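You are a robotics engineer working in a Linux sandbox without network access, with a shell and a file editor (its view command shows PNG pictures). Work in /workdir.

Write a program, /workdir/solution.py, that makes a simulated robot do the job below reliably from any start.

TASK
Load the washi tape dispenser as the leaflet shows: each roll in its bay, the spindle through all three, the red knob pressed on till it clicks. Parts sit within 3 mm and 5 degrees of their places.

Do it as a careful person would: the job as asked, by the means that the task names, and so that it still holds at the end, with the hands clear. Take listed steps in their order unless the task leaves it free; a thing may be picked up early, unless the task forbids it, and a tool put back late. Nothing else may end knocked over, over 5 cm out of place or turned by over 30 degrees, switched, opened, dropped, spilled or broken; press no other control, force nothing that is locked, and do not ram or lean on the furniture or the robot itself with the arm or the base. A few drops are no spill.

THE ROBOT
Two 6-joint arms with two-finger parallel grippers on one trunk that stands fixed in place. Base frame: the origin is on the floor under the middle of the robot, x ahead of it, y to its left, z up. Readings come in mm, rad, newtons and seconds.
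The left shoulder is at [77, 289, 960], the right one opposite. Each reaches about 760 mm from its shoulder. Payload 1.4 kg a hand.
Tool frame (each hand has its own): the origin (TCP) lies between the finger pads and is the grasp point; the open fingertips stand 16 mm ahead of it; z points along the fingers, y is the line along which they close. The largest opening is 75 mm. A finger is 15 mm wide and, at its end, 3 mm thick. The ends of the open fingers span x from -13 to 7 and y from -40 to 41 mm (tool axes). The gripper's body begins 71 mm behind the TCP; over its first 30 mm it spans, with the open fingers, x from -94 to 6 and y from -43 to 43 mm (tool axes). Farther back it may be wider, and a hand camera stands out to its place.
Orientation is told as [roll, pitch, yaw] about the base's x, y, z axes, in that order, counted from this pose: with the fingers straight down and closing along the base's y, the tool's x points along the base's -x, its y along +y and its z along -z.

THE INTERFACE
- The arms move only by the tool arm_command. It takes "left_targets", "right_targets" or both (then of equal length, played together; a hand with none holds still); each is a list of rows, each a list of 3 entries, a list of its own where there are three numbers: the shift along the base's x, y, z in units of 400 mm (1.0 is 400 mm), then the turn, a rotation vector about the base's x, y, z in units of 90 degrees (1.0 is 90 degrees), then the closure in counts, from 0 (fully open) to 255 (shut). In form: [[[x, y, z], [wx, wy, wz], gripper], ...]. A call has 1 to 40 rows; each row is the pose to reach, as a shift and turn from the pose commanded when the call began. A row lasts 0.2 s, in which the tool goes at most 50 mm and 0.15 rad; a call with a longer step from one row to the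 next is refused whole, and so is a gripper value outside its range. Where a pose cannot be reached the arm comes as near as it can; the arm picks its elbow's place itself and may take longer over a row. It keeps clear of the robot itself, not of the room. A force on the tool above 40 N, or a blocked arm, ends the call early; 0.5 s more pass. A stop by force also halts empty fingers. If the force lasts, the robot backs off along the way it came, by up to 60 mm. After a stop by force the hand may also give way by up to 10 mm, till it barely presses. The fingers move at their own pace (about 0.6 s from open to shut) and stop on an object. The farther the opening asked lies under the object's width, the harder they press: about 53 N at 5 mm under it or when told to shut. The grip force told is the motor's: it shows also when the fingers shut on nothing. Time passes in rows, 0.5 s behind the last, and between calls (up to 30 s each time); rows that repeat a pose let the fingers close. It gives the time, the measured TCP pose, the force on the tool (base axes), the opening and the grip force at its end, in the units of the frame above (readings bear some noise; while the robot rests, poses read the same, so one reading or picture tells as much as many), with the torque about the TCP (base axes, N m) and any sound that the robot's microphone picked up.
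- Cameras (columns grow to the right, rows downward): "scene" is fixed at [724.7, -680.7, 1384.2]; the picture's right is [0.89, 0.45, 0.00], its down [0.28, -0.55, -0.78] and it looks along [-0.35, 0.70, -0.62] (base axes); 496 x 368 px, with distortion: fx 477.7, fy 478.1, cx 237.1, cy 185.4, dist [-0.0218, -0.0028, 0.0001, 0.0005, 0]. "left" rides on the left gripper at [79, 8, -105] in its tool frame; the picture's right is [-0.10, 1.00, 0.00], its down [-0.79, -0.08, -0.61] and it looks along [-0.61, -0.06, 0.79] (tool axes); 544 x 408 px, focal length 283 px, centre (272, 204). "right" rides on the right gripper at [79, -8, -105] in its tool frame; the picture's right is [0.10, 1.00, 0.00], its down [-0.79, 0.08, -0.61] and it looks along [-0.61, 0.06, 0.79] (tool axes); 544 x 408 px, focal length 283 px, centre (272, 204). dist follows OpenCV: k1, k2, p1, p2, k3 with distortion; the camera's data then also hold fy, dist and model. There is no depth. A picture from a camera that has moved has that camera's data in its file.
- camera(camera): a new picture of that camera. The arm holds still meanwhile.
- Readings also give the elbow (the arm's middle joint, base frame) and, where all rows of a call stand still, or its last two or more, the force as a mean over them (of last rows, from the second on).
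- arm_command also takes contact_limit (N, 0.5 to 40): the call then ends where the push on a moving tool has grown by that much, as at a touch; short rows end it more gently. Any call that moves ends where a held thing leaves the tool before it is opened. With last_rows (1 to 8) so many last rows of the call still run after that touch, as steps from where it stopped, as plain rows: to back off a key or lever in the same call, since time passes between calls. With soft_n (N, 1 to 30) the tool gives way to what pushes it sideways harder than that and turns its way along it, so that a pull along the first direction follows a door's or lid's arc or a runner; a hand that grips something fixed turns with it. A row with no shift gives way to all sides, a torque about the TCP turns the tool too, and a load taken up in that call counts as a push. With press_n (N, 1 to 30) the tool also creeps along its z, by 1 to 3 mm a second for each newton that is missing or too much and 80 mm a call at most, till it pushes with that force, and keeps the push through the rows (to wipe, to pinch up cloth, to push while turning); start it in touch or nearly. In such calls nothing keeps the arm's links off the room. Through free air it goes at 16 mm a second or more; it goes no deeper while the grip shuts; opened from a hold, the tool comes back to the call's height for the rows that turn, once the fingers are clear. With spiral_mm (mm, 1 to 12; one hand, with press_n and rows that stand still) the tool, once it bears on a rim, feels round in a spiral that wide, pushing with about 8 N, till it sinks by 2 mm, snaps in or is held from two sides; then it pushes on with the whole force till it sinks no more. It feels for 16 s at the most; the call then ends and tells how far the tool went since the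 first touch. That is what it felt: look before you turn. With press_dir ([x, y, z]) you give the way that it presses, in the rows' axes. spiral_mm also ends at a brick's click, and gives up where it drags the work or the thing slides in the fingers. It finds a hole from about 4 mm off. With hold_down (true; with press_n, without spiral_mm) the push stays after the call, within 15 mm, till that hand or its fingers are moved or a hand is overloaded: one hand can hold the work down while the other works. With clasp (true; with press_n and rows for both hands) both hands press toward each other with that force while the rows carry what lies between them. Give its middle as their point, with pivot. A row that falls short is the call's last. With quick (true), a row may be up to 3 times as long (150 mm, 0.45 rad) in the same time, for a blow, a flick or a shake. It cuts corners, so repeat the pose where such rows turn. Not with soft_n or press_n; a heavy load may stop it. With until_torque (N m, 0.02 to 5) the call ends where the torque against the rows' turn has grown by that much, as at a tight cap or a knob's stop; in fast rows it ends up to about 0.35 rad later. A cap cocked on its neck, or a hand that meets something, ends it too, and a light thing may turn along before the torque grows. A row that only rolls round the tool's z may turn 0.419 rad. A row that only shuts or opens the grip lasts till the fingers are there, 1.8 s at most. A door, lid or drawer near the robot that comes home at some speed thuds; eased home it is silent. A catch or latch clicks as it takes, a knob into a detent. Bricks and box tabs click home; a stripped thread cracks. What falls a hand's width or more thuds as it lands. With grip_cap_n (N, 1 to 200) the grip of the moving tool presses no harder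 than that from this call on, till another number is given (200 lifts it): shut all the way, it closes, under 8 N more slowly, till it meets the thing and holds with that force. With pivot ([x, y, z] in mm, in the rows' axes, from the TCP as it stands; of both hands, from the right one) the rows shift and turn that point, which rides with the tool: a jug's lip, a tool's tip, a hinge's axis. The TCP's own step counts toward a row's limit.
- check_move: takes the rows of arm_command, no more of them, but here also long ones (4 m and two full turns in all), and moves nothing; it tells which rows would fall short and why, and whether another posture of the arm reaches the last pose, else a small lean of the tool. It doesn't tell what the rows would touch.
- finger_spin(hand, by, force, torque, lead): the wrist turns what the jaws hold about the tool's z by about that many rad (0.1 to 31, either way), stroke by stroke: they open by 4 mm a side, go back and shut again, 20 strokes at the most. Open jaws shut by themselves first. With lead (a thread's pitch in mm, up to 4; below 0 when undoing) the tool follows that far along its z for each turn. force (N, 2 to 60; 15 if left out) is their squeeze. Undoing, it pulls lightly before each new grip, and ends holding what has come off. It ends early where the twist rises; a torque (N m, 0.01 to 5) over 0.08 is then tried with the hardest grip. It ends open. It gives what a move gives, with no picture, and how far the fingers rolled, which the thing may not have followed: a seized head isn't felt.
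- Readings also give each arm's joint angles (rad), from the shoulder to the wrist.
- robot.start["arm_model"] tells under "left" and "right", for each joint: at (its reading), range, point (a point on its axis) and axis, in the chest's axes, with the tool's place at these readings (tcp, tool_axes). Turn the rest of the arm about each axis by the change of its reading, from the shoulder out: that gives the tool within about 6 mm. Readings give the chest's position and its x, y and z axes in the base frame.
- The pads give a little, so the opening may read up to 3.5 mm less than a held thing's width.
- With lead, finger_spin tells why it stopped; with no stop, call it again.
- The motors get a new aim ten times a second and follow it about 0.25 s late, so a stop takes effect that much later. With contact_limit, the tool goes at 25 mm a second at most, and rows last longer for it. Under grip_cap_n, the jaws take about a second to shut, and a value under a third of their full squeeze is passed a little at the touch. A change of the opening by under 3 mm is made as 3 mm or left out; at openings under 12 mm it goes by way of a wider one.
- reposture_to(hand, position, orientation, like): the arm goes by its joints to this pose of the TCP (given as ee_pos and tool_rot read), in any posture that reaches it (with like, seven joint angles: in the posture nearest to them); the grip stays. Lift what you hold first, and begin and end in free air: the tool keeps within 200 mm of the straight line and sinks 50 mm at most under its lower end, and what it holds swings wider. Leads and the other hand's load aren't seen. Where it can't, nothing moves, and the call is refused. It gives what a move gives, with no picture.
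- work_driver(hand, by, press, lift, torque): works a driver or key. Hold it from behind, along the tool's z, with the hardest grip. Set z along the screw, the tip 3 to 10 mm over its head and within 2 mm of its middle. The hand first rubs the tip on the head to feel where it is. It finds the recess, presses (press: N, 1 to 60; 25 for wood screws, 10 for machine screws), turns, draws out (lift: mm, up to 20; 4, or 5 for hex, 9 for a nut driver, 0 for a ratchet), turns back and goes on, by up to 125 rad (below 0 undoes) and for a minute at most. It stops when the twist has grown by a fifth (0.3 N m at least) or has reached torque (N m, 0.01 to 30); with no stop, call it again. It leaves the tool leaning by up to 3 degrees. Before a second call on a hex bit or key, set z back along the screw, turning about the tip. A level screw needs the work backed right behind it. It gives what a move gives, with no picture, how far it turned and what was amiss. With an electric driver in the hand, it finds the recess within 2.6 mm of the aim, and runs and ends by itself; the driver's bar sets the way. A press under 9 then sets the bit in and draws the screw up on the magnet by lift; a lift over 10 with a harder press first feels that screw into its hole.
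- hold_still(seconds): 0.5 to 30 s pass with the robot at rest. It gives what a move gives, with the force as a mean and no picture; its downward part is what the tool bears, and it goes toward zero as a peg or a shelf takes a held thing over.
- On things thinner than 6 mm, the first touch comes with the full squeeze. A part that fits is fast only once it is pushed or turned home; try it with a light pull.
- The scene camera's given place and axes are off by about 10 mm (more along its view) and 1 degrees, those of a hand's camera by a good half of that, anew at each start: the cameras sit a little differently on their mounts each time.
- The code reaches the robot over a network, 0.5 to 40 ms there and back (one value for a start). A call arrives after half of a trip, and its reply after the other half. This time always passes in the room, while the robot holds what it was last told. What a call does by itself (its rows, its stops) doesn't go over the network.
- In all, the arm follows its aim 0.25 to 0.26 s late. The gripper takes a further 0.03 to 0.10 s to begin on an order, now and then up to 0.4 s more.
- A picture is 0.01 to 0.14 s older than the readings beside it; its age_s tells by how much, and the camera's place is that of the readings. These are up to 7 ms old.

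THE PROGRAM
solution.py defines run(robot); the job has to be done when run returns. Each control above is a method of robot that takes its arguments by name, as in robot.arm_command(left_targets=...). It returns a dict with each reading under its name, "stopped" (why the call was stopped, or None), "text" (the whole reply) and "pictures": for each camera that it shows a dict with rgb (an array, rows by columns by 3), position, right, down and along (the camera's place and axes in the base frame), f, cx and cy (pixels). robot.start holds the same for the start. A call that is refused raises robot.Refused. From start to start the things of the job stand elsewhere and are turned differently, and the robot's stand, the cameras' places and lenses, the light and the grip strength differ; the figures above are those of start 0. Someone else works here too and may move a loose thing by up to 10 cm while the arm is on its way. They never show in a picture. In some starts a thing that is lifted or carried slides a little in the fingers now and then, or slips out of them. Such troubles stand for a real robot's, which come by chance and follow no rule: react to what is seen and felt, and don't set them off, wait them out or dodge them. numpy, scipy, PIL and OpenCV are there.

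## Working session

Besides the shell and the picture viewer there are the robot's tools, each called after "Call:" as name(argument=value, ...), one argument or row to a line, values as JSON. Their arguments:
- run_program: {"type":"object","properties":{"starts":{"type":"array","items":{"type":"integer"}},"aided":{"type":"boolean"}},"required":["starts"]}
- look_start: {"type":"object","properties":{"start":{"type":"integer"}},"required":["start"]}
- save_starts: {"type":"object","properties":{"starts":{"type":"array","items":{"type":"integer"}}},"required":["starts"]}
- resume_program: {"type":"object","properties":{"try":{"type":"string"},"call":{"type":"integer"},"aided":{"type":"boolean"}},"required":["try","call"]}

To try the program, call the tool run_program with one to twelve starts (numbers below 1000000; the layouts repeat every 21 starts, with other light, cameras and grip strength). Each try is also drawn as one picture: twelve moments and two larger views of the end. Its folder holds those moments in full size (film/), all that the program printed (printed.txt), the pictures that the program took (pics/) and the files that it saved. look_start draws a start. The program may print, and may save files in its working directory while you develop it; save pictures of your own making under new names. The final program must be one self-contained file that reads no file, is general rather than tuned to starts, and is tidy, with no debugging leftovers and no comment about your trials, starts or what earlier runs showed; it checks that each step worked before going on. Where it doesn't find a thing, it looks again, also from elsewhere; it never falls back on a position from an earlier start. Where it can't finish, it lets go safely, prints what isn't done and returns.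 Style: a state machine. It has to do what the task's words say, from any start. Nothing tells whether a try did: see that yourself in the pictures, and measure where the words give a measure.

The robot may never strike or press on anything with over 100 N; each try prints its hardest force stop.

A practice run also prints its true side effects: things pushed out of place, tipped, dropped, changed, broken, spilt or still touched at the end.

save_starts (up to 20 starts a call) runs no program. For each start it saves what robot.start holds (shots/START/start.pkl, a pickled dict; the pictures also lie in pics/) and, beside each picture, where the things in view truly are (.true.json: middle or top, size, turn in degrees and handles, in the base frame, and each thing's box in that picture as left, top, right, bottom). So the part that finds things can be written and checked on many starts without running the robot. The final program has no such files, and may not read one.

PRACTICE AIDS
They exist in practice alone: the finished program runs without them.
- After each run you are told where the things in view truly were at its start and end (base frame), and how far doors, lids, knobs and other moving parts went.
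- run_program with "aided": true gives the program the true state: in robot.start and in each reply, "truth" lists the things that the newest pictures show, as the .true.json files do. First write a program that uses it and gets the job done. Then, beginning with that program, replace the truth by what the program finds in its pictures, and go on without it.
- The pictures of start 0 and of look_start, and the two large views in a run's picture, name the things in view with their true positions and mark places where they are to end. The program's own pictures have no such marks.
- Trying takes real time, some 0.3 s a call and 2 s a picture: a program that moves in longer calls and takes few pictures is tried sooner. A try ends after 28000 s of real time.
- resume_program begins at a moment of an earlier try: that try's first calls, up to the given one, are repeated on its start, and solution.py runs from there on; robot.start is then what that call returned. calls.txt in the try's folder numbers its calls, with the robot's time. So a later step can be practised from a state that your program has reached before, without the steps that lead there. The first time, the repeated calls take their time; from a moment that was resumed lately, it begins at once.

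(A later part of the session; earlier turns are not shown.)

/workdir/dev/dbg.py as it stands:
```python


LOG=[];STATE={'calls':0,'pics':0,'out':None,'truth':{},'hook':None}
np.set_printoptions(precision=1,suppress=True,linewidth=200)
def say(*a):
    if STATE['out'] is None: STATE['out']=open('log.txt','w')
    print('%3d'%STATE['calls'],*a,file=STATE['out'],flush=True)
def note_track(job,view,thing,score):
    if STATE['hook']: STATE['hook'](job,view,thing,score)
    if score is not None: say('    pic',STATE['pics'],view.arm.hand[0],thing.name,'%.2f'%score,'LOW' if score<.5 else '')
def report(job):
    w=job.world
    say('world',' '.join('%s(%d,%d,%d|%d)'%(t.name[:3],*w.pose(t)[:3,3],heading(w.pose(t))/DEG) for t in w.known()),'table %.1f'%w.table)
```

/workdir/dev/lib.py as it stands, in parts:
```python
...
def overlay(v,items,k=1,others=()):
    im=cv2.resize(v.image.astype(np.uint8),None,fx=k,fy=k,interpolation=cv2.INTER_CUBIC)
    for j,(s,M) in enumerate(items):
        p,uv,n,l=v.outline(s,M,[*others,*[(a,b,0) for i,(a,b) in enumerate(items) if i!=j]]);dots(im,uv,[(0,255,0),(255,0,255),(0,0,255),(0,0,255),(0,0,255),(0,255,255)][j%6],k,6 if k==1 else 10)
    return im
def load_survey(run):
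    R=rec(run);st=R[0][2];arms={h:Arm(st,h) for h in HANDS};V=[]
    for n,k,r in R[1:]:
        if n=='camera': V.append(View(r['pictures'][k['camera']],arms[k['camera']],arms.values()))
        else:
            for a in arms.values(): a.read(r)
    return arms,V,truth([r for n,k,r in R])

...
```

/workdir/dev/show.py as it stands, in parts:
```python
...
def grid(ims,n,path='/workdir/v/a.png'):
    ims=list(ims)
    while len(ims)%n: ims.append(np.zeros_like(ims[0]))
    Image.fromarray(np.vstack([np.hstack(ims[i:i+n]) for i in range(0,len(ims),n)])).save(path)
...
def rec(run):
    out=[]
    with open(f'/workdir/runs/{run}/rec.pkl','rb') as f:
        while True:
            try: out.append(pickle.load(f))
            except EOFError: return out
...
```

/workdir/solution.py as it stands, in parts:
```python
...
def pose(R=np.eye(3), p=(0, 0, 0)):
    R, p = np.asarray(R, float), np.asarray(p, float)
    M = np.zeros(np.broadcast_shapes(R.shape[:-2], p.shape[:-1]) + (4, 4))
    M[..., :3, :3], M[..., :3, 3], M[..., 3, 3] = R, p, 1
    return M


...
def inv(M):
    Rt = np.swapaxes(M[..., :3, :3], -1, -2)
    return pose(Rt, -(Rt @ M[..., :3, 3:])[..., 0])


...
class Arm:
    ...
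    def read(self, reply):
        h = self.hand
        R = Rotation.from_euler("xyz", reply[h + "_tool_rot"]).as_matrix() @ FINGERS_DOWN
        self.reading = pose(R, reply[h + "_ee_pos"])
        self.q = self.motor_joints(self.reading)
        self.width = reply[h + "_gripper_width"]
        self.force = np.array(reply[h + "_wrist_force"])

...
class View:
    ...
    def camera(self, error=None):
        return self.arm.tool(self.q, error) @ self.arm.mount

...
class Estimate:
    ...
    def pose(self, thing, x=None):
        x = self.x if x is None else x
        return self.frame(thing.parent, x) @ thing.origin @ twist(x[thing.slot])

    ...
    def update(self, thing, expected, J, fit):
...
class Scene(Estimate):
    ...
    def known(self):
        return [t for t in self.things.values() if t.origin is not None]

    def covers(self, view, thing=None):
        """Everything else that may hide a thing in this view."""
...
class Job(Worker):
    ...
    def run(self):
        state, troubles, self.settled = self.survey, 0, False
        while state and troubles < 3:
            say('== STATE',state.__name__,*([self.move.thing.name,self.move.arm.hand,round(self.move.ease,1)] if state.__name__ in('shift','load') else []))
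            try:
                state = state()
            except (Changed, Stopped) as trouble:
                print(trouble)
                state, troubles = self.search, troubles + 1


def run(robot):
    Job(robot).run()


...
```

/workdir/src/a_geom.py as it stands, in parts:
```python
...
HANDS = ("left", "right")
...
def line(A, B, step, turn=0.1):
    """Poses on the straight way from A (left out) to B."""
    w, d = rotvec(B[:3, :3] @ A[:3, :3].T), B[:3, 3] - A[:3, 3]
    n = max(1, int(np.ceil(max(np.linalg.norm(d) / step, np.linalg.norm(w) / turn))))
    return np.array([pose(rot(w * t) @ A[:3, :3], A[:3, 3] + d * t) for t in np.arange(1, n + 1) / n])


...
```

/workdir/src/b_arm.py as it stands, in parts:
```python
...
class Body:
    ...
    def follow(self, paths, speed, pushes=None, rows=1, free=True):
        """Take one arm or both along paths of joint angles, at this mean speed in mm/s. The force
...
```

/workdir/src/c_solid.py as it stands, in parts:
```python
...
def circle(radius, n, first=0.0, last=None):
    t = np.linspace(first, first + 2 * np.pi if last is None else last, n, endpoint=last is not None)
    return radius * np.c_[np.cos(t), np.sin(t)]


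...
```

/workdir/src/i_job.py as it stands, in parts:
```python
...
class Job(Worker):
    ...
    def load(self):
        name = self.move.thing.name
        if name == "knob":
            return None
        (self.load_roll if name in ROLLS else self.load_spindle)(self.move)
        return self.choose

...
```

Call:
run_program(
  starts=[18],
  aided=true,
)

```text
start 18: the program ran to its end; ended at 761 s after 493 calls; force stops 0; side effects: washi spindle is still touched; picture: runs/009_start18/film.png
truly, at the start (base frame, mm): dispenser stand middle [554.0, -10.0, 772.0], turned -44.0 degrees; teal washi roll middle [384.0, 41.0, 750.0], turned -157.0 degrees; pink washi roll middle [403.0, 155.0, 748.0], turned -46.0 degrees; yellow washi roll middle [431.0, -56.0, 753.0], turned 168.0 degrees; spindle middle [535.0, -142.0, 764.0], turned -66.0 degrees; red end knob middle [356.0, 112.0, 749.0], turned -22.0 degrees; spindle rest middle [538.0, -148.0, 752.0], turned -66.0 degrees; dispenser leaflet middle [652.0, 129.0, 880.0], turned -45.0 degrees
truly, at the end (base frame, mm): dispenser stand middle [482.0, 68.0, 772.0], turned -52.0 degrees; teal washi roll middle [472.0, 95.0, 783.0], turned -142.0 degrees; pink washi roll middle [487.0, 76.0, 783.0], turned 38.0 degrees; yellow washi roll middle [504.0, 54.0, 783.0], turned -142.0 degrees; spindle middle [507.0, 50.0, 784.0], turned -136.0 degrees; red end knob middle [395.0, 69.0, 749.0], turned 113.0 degrees; spindle rest middle [539.0, -148.0, 752.0], turned -63.0 degrees; dispenser leaflet middle [652.0, 129.0, 880.0], turned -45.0 degrees; plain fluted roller middle [738.0, -238.0, 767.0], turned 87.0 degrees; roller rest middle [716.0, -260.0, 754.0], turned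 -45.0 degrees; red-wheeled roller middle [701.0, -291.0, 767.0], turned 105.0 degrees
stand [(np.float64(0.54), array([529.,  11., 740.]), array([ 0.8, -0.6,  0. ])), (np.float64(0.66), array([563., -23., 740.]), array([ 0.7, -0.7,  0. ])), (np.float64(0.63), array([529.,  -4., 740.]), array([ 0.8, -0.6,  0. ])), (np.float64(0.64), array([520.,   8., 740.]), array([ 0.7, -0.7,  0. ]))]
teal [(np.float64(0.6), array([377.,  42., 747.]), array([ 0.,  0., -1.]))]
pink [(np.float64(0.54), array([393., 158., 745.]), array([ 0., -0., -1.]))]
yellow [(np.float64(0.57), array([423., -54., 750.]), array([ 0.,  0., -1.]))]
spindle [(np.float64(0.61), array([ 553., -196.,  761.]), array([-0.4,  0.9,  0. ])), (np.float64(0.56), array([ 561., -193.,  751.]), array([-0.4,  0.9, -0.1])), (np.float64(0.44), array([ 518., -111.,  751.]), array([ 0.5, -0.9, -0.1])), (np.float64(0.27), array([ 710., -323.,  751.]), array([-0.7,  0.7, -0.1]))]
knob [(np.float64(0.64), array([344., 115., 746.]), array([ 0.,  0., -1.])), (np.float64(0.42), array([342., 112., 751.]), array([-0.5, -0.9,  0. ])), (np.float64(0.5), array([344., 115., 746.]), array([0., 0., 1.]))]
the yellow isn't where it was expected
yellow [(np.float64(0.49), array([530.,  87., 761.]), array([-0.6,  0.8,  0. ]))]
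stopped in row 18 (left hand): the held thing left the tool; the commanded pose is now the measured one
yellow [(np.float64(0.43), array([533.,  88., 762.]), array([-0.6,  0.8,  0. ]))]
knob [(np.float64(0.72), array([391.,  78., 746.]), array([ 0.,  0., -1.])), (np.float64(0.64), array([391.,  77., 746.]), array([0., 0., 1.])), (np.float64(0.54), array([388.,  74., 751.]), array([0.6, 0.8, 0. ]))]
the spindle isn't where it was expected
```

```bash
cd /workdir; grep -v '^ *[0-9]*     pic.*[0-9] $' runs/009_start18/log.txt | grep -v glide | cut -c1-200 | head -150
```

```text
  0 == STATE survey
  9 == STATE choose
  9 world sta(545,-6,736|-43) tea(373,43,747|90) pin(390,158,744|178) yel(423,-54,749|128) spi(552,-192,760|114) kno(342,115,745|-87) table 736.7
  9 goal [480.  80.] -50.0 3.9026565050324273 []
  9 == STATE shift stand right 1.7
  9 go left 1 2.0
 10 go right 1 2.0
 13     pic 8 r stand 0.26 LOW
 13     pic 8 r pink 0.50 LOW
 13     pic 8 l pink 0.42 LOW
 25 clasp stand 11.8 [ 0.1  1.  -0.8 -0.1  0.1  0.1]
 28 go right 1 2.0
 31     pic 13 r pink 0.50 LOW
 31     pic 13 l pink 0.46 LOW
 39 == STATE choose
 39 world sta(479,79,735|-50) tea(382,49,746|75) pin(398,164,743|121) yel(431,-47,748|137) spi(563,-183,759|115) kno(352,120,744|-70) table 735.7
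 39 goal [480.  80.] -50.0 4.1007690893096225 []
 39 == STATE load teal left 1.4
 39 go right 1 2.0
 40 go left 1 2.0
 43     pic 17 l stand 0.43 LOW
 48 clasp teal 46.6 [ 0.2 -0.2  0.7 -0.  -0.3 -0.3]
 50 go left 3 1.6
 51 go right 1 2.0
 57 bring teal [-24.   9.  73.] off [0.9 0.8 0.5 0.4] in hand [ 1.1  0.7  0.8  0.1 -0.5  0. ]
 61     pic 26 l teal 0.47 LOW
 61 bring teal [-26.   9.  59.] off [ 0.4 -0.5  0.3  0.4] in hand [ 1.2  0.7  0.7 -0.  -0.7 -0. ]
 64     pic 28 l stand 0.47 LOW
 64 before release [-0.1 -0.4  7. ]
 68 seated teal [-0.3 -0.   0.2] [57.   0.8  0.3]
 68 == STATE choose
 68 world sta(479,79,737|-50) tea(469,105,780|-49) pin(399,164,745|161) yel(432,-47,750|142) spi(564,-183,761|115) kno(352,119,746|-36) table 737.7
 68 == STATE load pink left 1.3
 68 go right 1 2.0
 69 go left 2 2.0
 79 clasp pink 46.4 [ 1.1 -0.7  0.7 -0.  -0.1  0. ]
 81 go left 3 1.0
 82 go right 1 2.0
 85     pic 37 l pink 0.41 LOW
 88     pic 39 l pink 0.30 LOW
 88 bring pink [-2.5  9.  73. ] off [-0.8 -0.  -1.2  0.2] in hand [ 1.7  1.5  0.2  0.2 -0.7  0.1]
 92     pic 41 l stand 0.46 LOW
 92     pic 41 l pink 0.33 LOW
 92 bring pink [-2.5  9.  59. ] off [ 0.1 -1.1 -0.4  0.2] in hand [ 1.8  1.5 -0.   0.3 -0.7  0.2]
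 95     pic 43 l stand 0.47 LOW
 95 before release [0.8 0.9 2.6]
 99     pic 45 r pink 0.50 LOW
 99 seated pink [ 0.3 -0.1  0.2] [57.  -0.3  0.2]
 99 == STATE choose
 99 world sta(480,79,737|-50) tea(469,105,780|-49) pin(485,86,780|-50) yel(433,-47,750|141) spi(564,-182,761|115) kno(352,120,746|85) table 737.2
 99 == STATE load yellow left 1.5
 99 go right 1 2.0
100 go left 2 2.0
103     pic 47 l stand 0.48 LOW
108 clasp yellow 46.6 [-0.2  0.6  1.2  0.1  0.   0.1]
110 go left 3 1.0
111 go right 1 2.0
114     pic 52 l stand 0.49 LOW
114     pic 52 l yellow 0.41 LOW
120     pic 54 l yellow 0.33 LOW
120     pic 54 r yellow 0.50 LOW
120 bring yellow [21.5  9.  73. ] off [1.1 0.2 2.  0.5] in hand [ 0.5  1.9 -0.3 -0.4 -0.8 -0.2]
126     pic 56 l yellow 0.41 LOW
126 bring yellow [23.5  9.  59. ] off [0.2 0.5 0.5 0.3] in hand [ 0.6  1.8 -0.4 -0.3 -0.9 -0.2]
129     pic 58 l stand 0.49 LOW
129 == STATE search
131 go left 3 0.6
134 go right 1 2.0
141 search stand [4.8 6.2 4.9 5.7]
141 search yellow [0]
141 search spindle [0.  5.8 6.4 6.4]
141 search knob [5.9 8.4 0.  8.4]
141 == STATE choose
141 world sta(480,79,737|-50) tea(469,105,780|-50) pin(485,86,780|-50) yel(527,84,761|127) spi(564,-183,761|115) kno(352,119,746|98) table 737.2
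141 == STATE shift knob left 1.7
141 go right 1 2.0
142 go left 1 2.0
145     pic 64 l stand 0.45 LOW
145     pic 64 r pink 0.39 LOW
150 clasp knob 26.6 [-0.4 -0.4  0.6  0.1 -0.2 -0. ]
152 go left 1 2.0
155     pic 69 l yellow -0.11 LOW
155     pic 69 r pink 0.42 LOW
161 == STATE choose
161 world sta(480,78,737|-50) tea(469,105,780|-50) pin(485,86,780|-50) yel(527,83,761|127) spi(564,-183,761|115) kno(361,118,746|-142) table 737.3
161 == STATE shift knob left 1.7
162 go left 1 2.0
165     pic 73 l stand 0.45 LOW
165     pic 73 r pink 0.41 LOW
169     pic 75 l knob 0.43 LOW
170 clasp knob 26.6 [ 0.8  0.5  0.3 -0.3  0.   0.1]
172 go left 1 2.0
175     pic 78 l stand 0.48 LOW
175     pic 78 r pink 0.40 LOW
181 == STATE choose
181 world sta(480,79,737|-50) tea(469,105,780|-50) pin(485,86,781|-50) yel(519,77,761|129) spi(564,-182,761|115) kno(359,118,746|100) table 737.7
181 == STATE shift knob left 1.7
182 go left 1 2.0
185     pic 82 l stand 0.45 LOW
185     pic 82 r pink 0.40 LOW
190 clasp knob 26.8 [-0.5 -0.1 -0.3  0.1  0.2  0.2]
192 go left 1 2.0
195     pic 87 r pink 0.41 LOW
201 == STATE choose
201 world sta(480,78,738|-50) tea(469,105,781|-50) pin(485,86,781|-50) yel(519,77,761|129) spi(564,-183,761|115) kno(361,119,746|-60) table 737.9
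201 == STATE shift knob left 1.7
202 go left 1 2.0
205     pic 91 r pink 0.43 LOW
205     pic 91 r spindle 0.50 LOW
210 clasp knob 26.6 [ 0.3 -0.6  0.9 -0.1 -0.   0. ]
212 go left 1 2.0
215     pic 96 r pink 0.43 LOW
221 == STATE choose
221 world sta(480,79,738|-50) tea(469,105,781|-50) pin(485,86,781|-50) yel(519,77,761|129) spi(564,-182,761|115) kno(359,121,746|178) table 737.9
221 == STATE shift knob left 1.7
222 go left 1 2.0
225     pic 100 l stand 0.40 LOW
225     pic 100 r pink 0.43 LOW
231 clasp knob 26.6 [-0.2  0.2 -0.9  0.1 -0.1 -0.1]
233 go left 1 2.0
236     pic 105 r pink 0.43 LOW
242 == STATE choose
242 world sta(480,79,738|-50) tea(469,105,781|-50) pin(485,86,781|-50) yel(519,77,761|129) spi(564,-182,761|115) kno(360,120,746|89) table 737.8
242 == STATE shift knob left 1.7
243 go left 1 2.0
246     pic 109 r pink 0.44 LOW
246     pic 109 r spindle 0.50 LOW
251 clasp knob 26.8 [ 1.  -0.8 -0.3 -0.2 -0.1  0.1]
253 go left 1 2.0
256     pic 114 r pink 0.43 LOW
256     pic 114 r spindle 0.48 LOW
262 == STATE choose
262 world sta(479,79,738|-50) tea(469,105,781|-50) pin(485,86,781|-50) yel(519,77,761|129) spi(564,-182,761|115) kno(361,120,746|177) table 737.9
262 == STATE shift knob left 1.7
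263 go left 1 2.0
266     pic 118 l stand 0.40 LOW
266     pic 118 r pink 0.42 LOW
266     pic 118 r spindle 0.50 LOW
272 clasp knob 26.8 [ 0.1  0.3 -0.5 -0.  -0.1  0.1]
274 go left 1 2.0
277     pic 123 r pink 0.43 LOW
283 == STATE choose
283 world sta(479,79,738|-50) tea(469,105,781|-50) pin(485,86,781|-50) yel(519,77,761|129) spi(564,-182,761|115) kno(360,120,746|42) table 737.8
283 == STATE shift knob left 1.7
284 go left 1 2.0
287     pic 127 r pink 0.42 LOW
292 clasp knob 26.6 [ 0.7  0.2  0.6 -0.1 -0.1  0.2]
294 go left 1 2.0
297     pic 132 l yellow -0.16 LOW
297     pic 132 r pink 0.42 LOW
```

View /workdir/runs/009_start18/film.png

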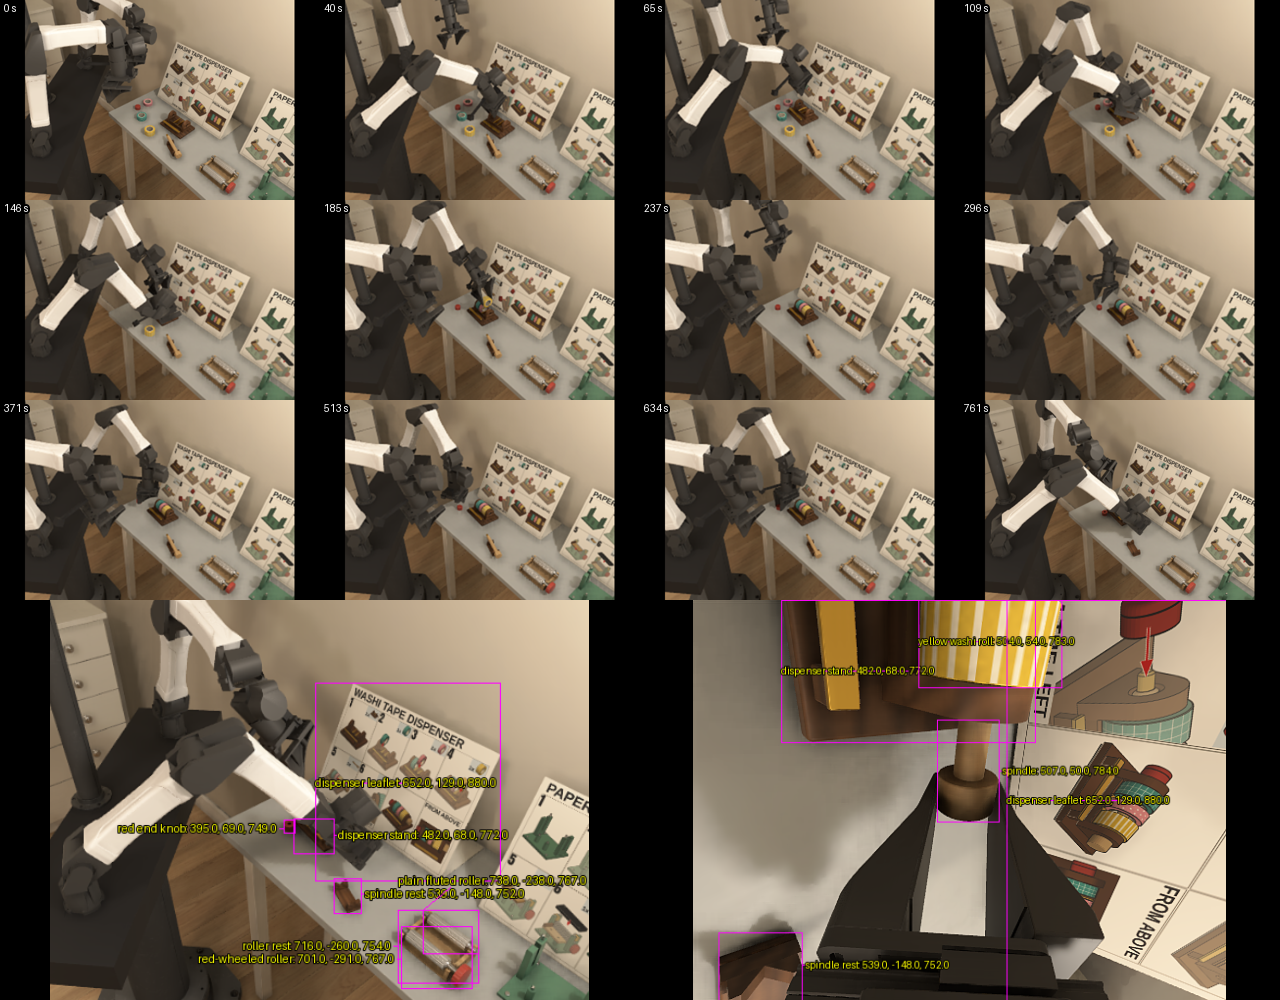

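```bash
cd /workdir/dev; cat >> lib.py <<'E'
class End(Exception): pass
class Replay:
    class Refused(Exception): pass
    def __init__(s,run,upto=9999):
        from PIL import Image
        s.R=rec(run);s.start=s.R[0][2];s.i=0;s.upto=upto;s.files=[f for f in sorted(glob.glob(f'/workdir/runs/{run}/pics/*.png'),key=lambda f:int(os.path.basename(f).split('_')[0])) if '/000_' not in f];s.k=0;s.Image=Image
    def __getattr__(s,n):
        def call(**k):
            s.i+=1;STATE['calls']=s.i
            if s.i>=min(len(s.R),s.upto+1): raise End()
            m,kk,r=s.R[s.i]
            if m!=n or (n=='camera' and k!=kk): print('DIVERGED at',s.i,n,m);raise End()
            if n=='camera':
                r['pictures'][k['camera']]['rgb']=np.array(s.Image.open(s.files[s.k]).convert('RGB'));s.k+=1;STATE['pics']=s.k
            return r
        return call
def replay(run,upto=9999,show=(),k=1,quiet=True,crop=None,cols=3):
    """replays with the run's own solution.py; overlays at these call numbers"""
    src=open(f'/workdir/runs/{run}/solution.py').read();g={'__name__':'sol'};exec(compile(src,run,'exec'),g)
    R=Replay(run,upto);job=g['Job'](R);ims=[];g['STATE']['out']=open(os.devnull,'w') if quiet else sys.stdout;g['STATE'].update()
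    g['print']=lambda *a,**k: None if quiet or k.get('file') not in (None,sys.stdout) else print(*a,**k)
    old=job.look
    def look(*a,**kw):
        g['STATE']['calls']=R.i;out=old(*a,**kw)
        if R.i in show:
            for v in job.views:
                w=job.world;im=overlay(v,[(t.solid,inv(v.camera())@w.pose(t)) for t in w.known()],k,w.covers(v)[:2])
                cv2.putText(im,f'{R.i} {v.arm.hand}',(4,16),0,.55,(0,255,255),2);ims.append(im)
        return out
    job.look=look
    try: job.run()
    except End: pass
    if ims: grid(ims,cols)
    return job,g
def raw(run,calls,cols=3,k=1):
    R=rec(run);P=Replay(run);idx=[i for i,x in enumerate(R) if x[0]=='camera'];ims=[]
    for c in calls:
        im=cv2.resize(np.array(P.Image.open(P.files[idx.index(c)]).convert('RGB')),None,fx=k,fy=k,interpolation=cv2.INTER_CUBIC);cv2.putText(im,f'{c} {R[c][1]["camera"]}',(4,16),0,.55,(0,255,255),2);ims.append(im)
    grid(ims,cols)
E
export OMP_NUM_THREADS=1 OPENBLAS_NUM_THREADS=1; time python -c "
from lib import *
job,g=replay('009_start18',129,(61,92,126),k=1.5,cols=2)"
```

```text
real	0m45.115s
user	0m44.221s
sys	0m0.818s
```

View /workdir/v/a.png

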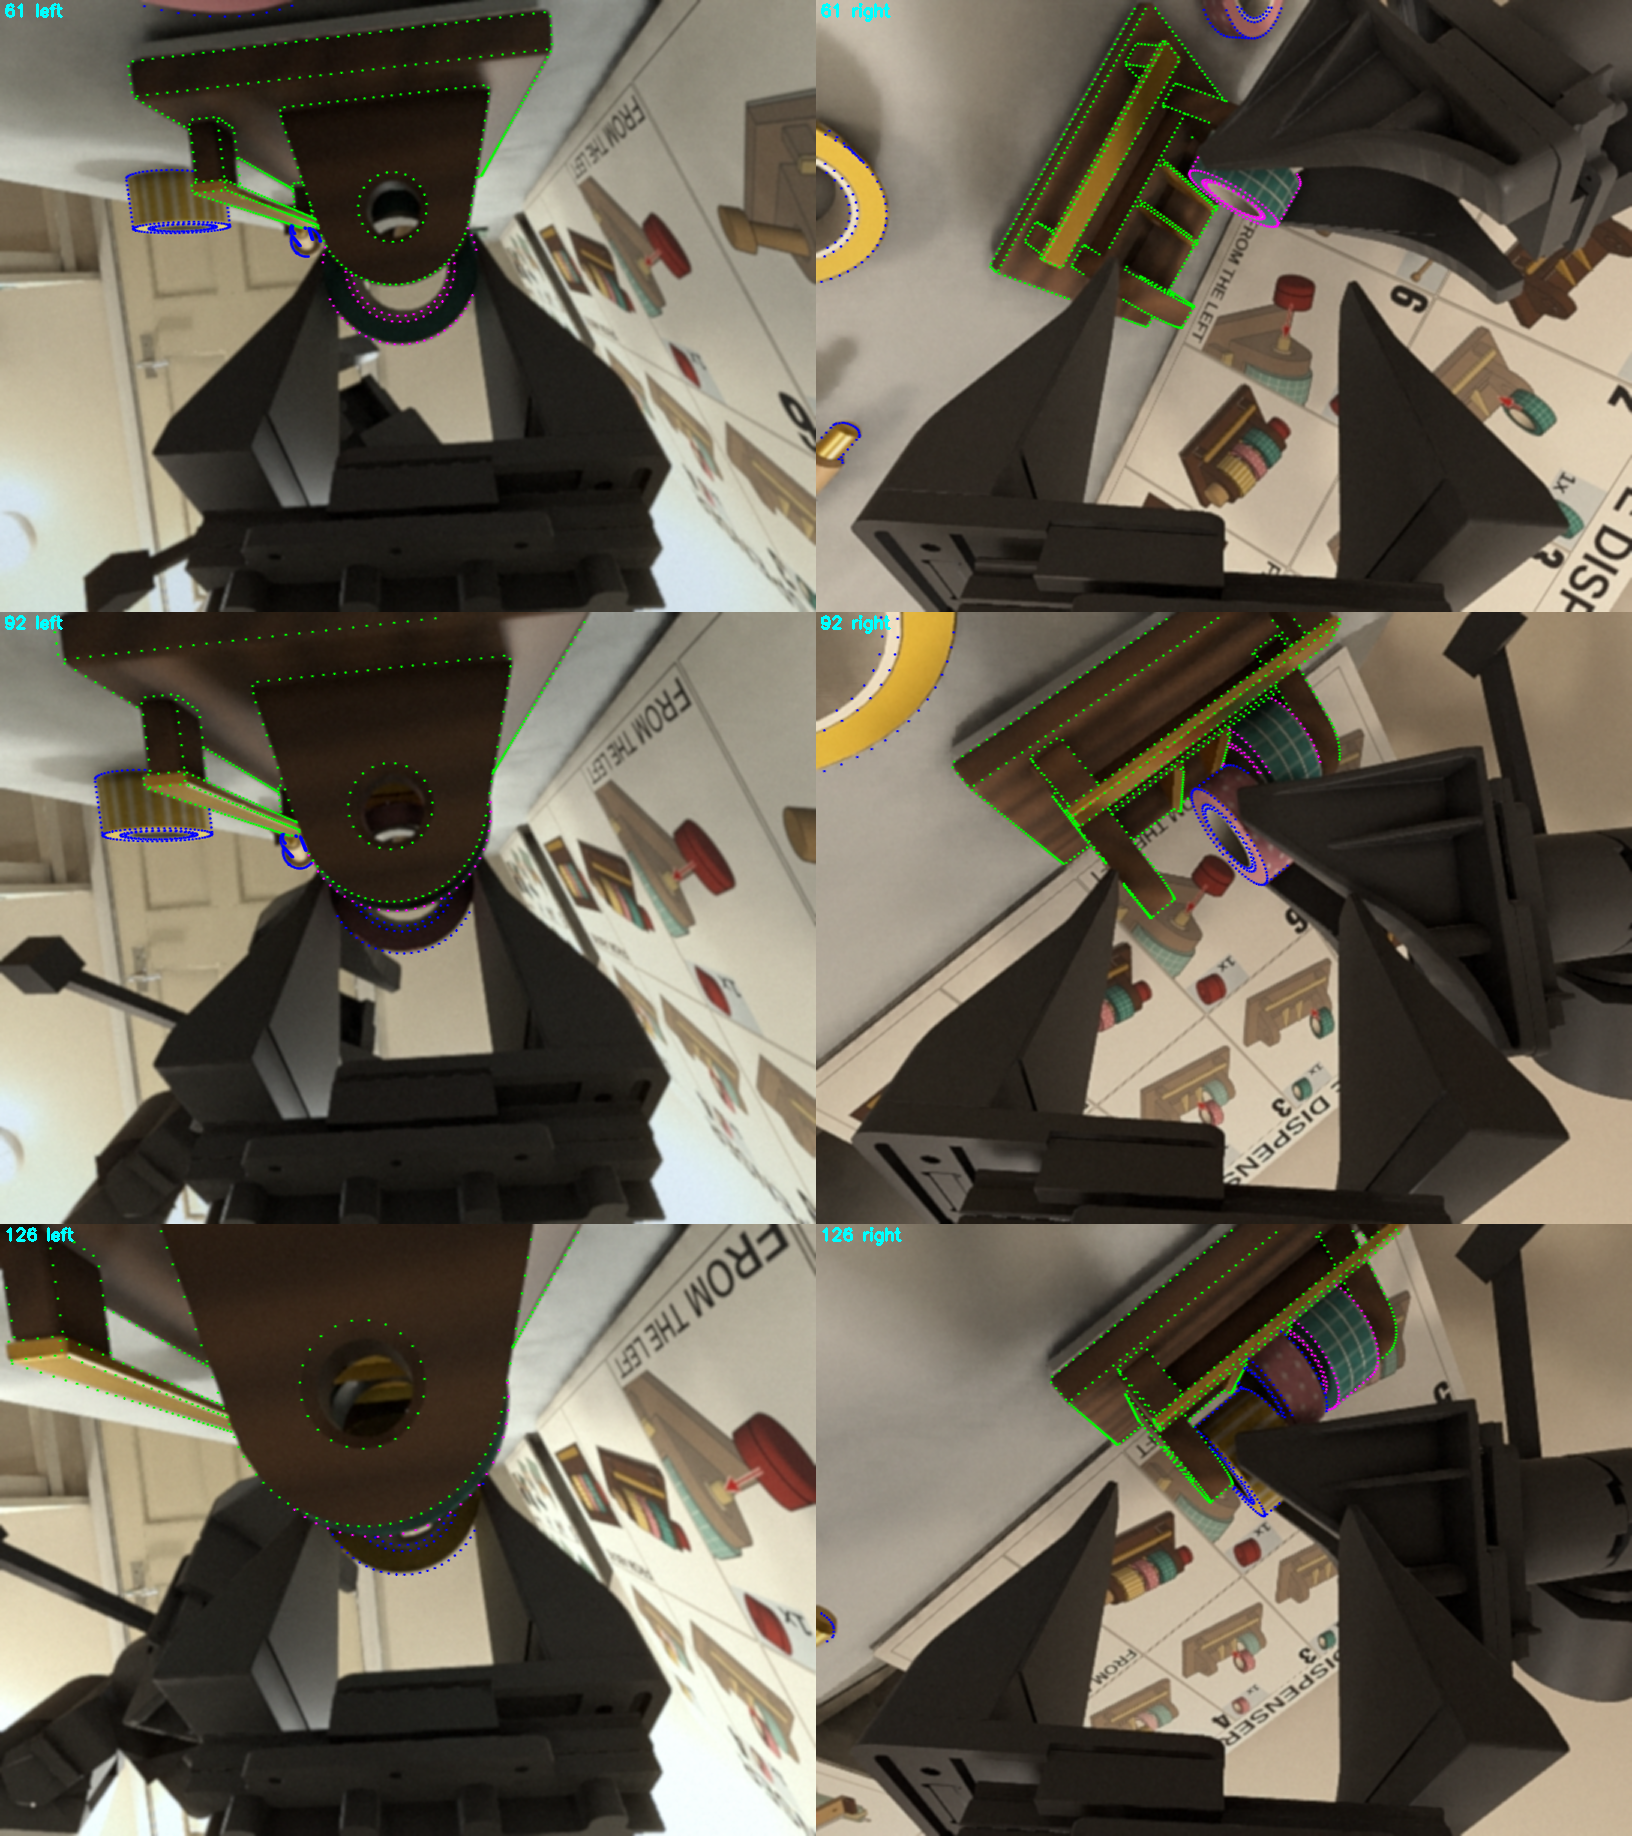

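```bash
cd /workdir; awk '$1>=410' runs/009_start18/log.txt | grep -v world | cut -c1-220 | tail -90; awk '$1>=50 && $1<=66' runs/009_start18/log.txt | grep glide; awk '$1>=20 && $1<=38' runs/009_start18/log.txt | grep glide; grep TEXT runs/009_start18/log.txt | cut -c1-250
```

```text
430   glide left 0 miss 1.2 [-0.8  0.4 -0.7]
432   glide left 0 miss 0.2 [-0.   0.2  0.1]
433     pic 188 l knob 0.60 
433 == STATE choose
433 == STATE shift knob left 1.7
434 go left 1 2.0
437     pic 190 l stand 0.39 LOW
437     pic 190 l teal 0.89 
437     pic 190 l pink 0.73 
437     pic 190 l knob 0.63 
437     pic 190 r stand 0.63 
437     pic 190 r teal 0.62 
437     pic 190 r pink 0.39 LOW
437     pic 190 r spindle 0.49 LOW
438   glide left 0 miss 1.4 [ 1.2 -0.5  0.5]
439     pic 191 l knob 0.72 
440   glide left 0 miss 0.9 [ 0.5 -0.2 -0.6]
441     pic 192 l knob 0.68 
442 clasp knob 26.6 [-0.1 -0.9  0.6  0.3  0.   0.1]
443   glide left 0 miss 1.5 [-0.2 -0.5  1.4]
444     pic 193 l knob 0.88 
444 go left 1 2.0
445 TEXT ['stopped in row 18 (left hand): the held thing left the tool; the commanded pose is now the measured one']
445 == STATE search
447   glide left 0 miss 2.0 [ 1.6 -1.   0.7]
447 go left 1 2.0
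450   glide right 0 miss 2.0 [-0.9  0.6  1.5]
450 go right 1 0.7
457 search stand [4.8 5.8 5.  5.6]
457 search yellow [0 0 0 0]
457 search spindle [0.  5.7 6.4 6.1]
457 search knob [0]
457 == STATE choose
457 == STATE load spindle right 2.1
457 go left 1 2.0
458 go right 1 2.0
461     pic 199 r spindle 0.68 
461     pic 199 l stand 0.55 
461     pic 199 l teal 0.76 
461     pic 199 l pink 0.69 
461     pic 199 l spindle 0.69 
461     pic 199 l knob 0.60 
462   glide right 0 miss 4.8 [ 2.4 -0.   4.1]
463   glide right 1 miss 1.7 [-1.6 -0.5  0.1]
464     pic 200 r spindle 0.67 
465   glide right 0 miss 2.0 [ 1.6 -0.8 -0.8]
466   glide right 1 miss 1.1 [-0.3  1.  -0.1]
467     pic 201 r spindle 0.60 
468 clasp spindle 26.6 [ 1.1 -0.1 -0.4 -0.1  0.4 -0.1]
469   glide right 0 miss 1.7 [-0.  -0.2  1.7]
470     pic 202 r spindle 0.64 
470 go right 1 2.0
471 go left 1 2.0
474     pic 204 r spindle 0.59 
474     pic 204 l stand 0.44 LOW
474     pic 204 l teal 0.78 
474     pic 204 l pink 0.84 
474     pic 204 l spindle 0.54 
474     pic 204 l knob 0.67 
475   glide right 0 miss 2.4 [0.7 1.  2. ]
476   glide right 1 miss 4.4 [-2.8 -0.5 -3.3]
477   glide right 2 miss 1.1 [-0.3 -0.9 -0.5]
479     pic 206 l stand 0.46 LOW
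479     pic 206 l spindle 0.62 
479     pic 206 r spindle 0.62 
479 bring spindle [180.5   9.   43. ] off [0.1 0.7 0.5 0.1] in hand [ 1.5  0.  -1.3  0.1  0.9 -0.3]
480   glide right 0 miss 3.8 [0.9 0.2 3.7]
481   glide right 1 miss 2.2 [ 1.2 -0.9  1.6]
482   glide right 2 miss 0.8 [-0.4 -0.2 -0.7]
484     pic 208 l stand 0.46 LOW
484     pic 208 l spindle 0.64 
484     pic 208 r spindle 0.64 
484 bring spindle [175.5   9.   43. ] off [0.  0.6 0.6 0.1] in hand [ 1.5  0.  -1.2  0.1  0.7 -0.3]
485   glide right 0 miss 1.8 [-1.5  0.4  0.8]
487     pic 210 l stand 0.45 LOW
487     pic 210 l spindle 0.45 LOW
487     pic 210 r spindle 0.61 
487 insert 89.0 [ 1.   0.9 -0.6] [-57.    0.2  -0.5] [-1.1  0.4 -0.7]
488   glide right 0 miss 1.2 [-0.8  0.5  0.4]
490     pic 212 l stand 0.46 LOW
490     pic 212 l spindle 0.30 LOW
490     pic 212 r stand 0.54 
490     pic 212 r spindle 0.53 
490 insert 55 [ 2.   0.3 -0.6] [-57.    0.3  -0.6] [-1.7 -0.6  0. ]
491   glide right 0 miss 1.7 [-1.2  1.1 -0.1]
493     pic 214 l stand 0.41 LOW
493     pic 214 l spindle 0.25 LOW
493     pic 214 r stand 0.43 LOW
493     pic 214 r spindle 0.37 LOW
493 end cpu 173 pics 214
 55   glide left 0 miss 1.4 [-0.8  0.4 -1.1]
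 58   glide left 0 miss 1.8 [1.4 0.3 1. ]
 59   glide left 1 miss 0.5 [-0.4 -0.   0.1]
 62   glide left 0 miss 4.6 [ 1.6  0.4 -4.3]
 66   glide left 0 miss 2.5 [ 1.1 -1.3  1.8]
 21   glide right 0 miss 1.8 [ 0.9 -0.4  1.5]
 22   glide right 1 miss 2.4 [0.9 0.3 2.2]
 23   glide right 2 miss 1.8 [0.1 0.6 1.7]
 24   glide right 3 miss 1.3 [-1.1  0.3  0.6]
 27   glide right 0 miss 6.6 [1.6 2.  6.1]
 32   glide right 0 miss 1.7 [1.  1.2 0.6]
 33   glide right 1 miss 0.7 [ 0.6 -0.4  0. ]
 35   glide right 0 miss 1.9 [-0.   0.1 -1.9]
 38   glide right 0 miss 11.0 [-5.2 -3.  -9.1]
445 TEXT ['stopped in row 18 (left hand): the held thing left the tool; the commanded pose is now the measured one']
```

```bash
cd /workdir/dev; export OMP_NUM_THREADS=1 OPENBLAS_NUM_THREADS=1; cat > f1.py <<'E'
from lib import *
L=pickle.load(open(f'/workdir/runs/{sys.argv[1]}/follow.pkl','rb'))
ims=[]
for hand in HANDS:
  for j in range(6):
    im=np.full((300,520,3),255,np.uint8);rows=[l for l in L if l[1]==hand and l[10] and not l[11].any()][:90]
    for y in range(-30,31,10): cv2.line(im,(0,150-y*4),(520,150-y*4),(200,200,200) if y else (0,0,0))
    for i,(_,h,q0,goal,q,way,b,f,length,speed,free,push) in enumerate(rows):
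        x=10+int(i*500/len(rows))
        for s in(-1,1): cv2.circle(im,(x,int(150-4e3*(b[j]+s*f[j]))),1,(120,120,120),-1)
        if way[j]==0: continue
        lag=b[j]+way[j]*f[j]+goal[j]-q[j];stuck=abs(q[j]-q0[j])<5e-4
        cv2.circle(im,(x,int(150-4e3*lag)),4 if abs(goal[j]-q0[j])>.02 else 2,(255,0,0) if way[j]>0 else (0,0,255),1 if stuck else -1)
    cv2.putText(im,f'{hand} j{j+1}',(5,15),0,.5,(0,0,0));ims.append(im)
grid(ims,3)
E
python f1.py 009_start18
```

```text
(no output)
```

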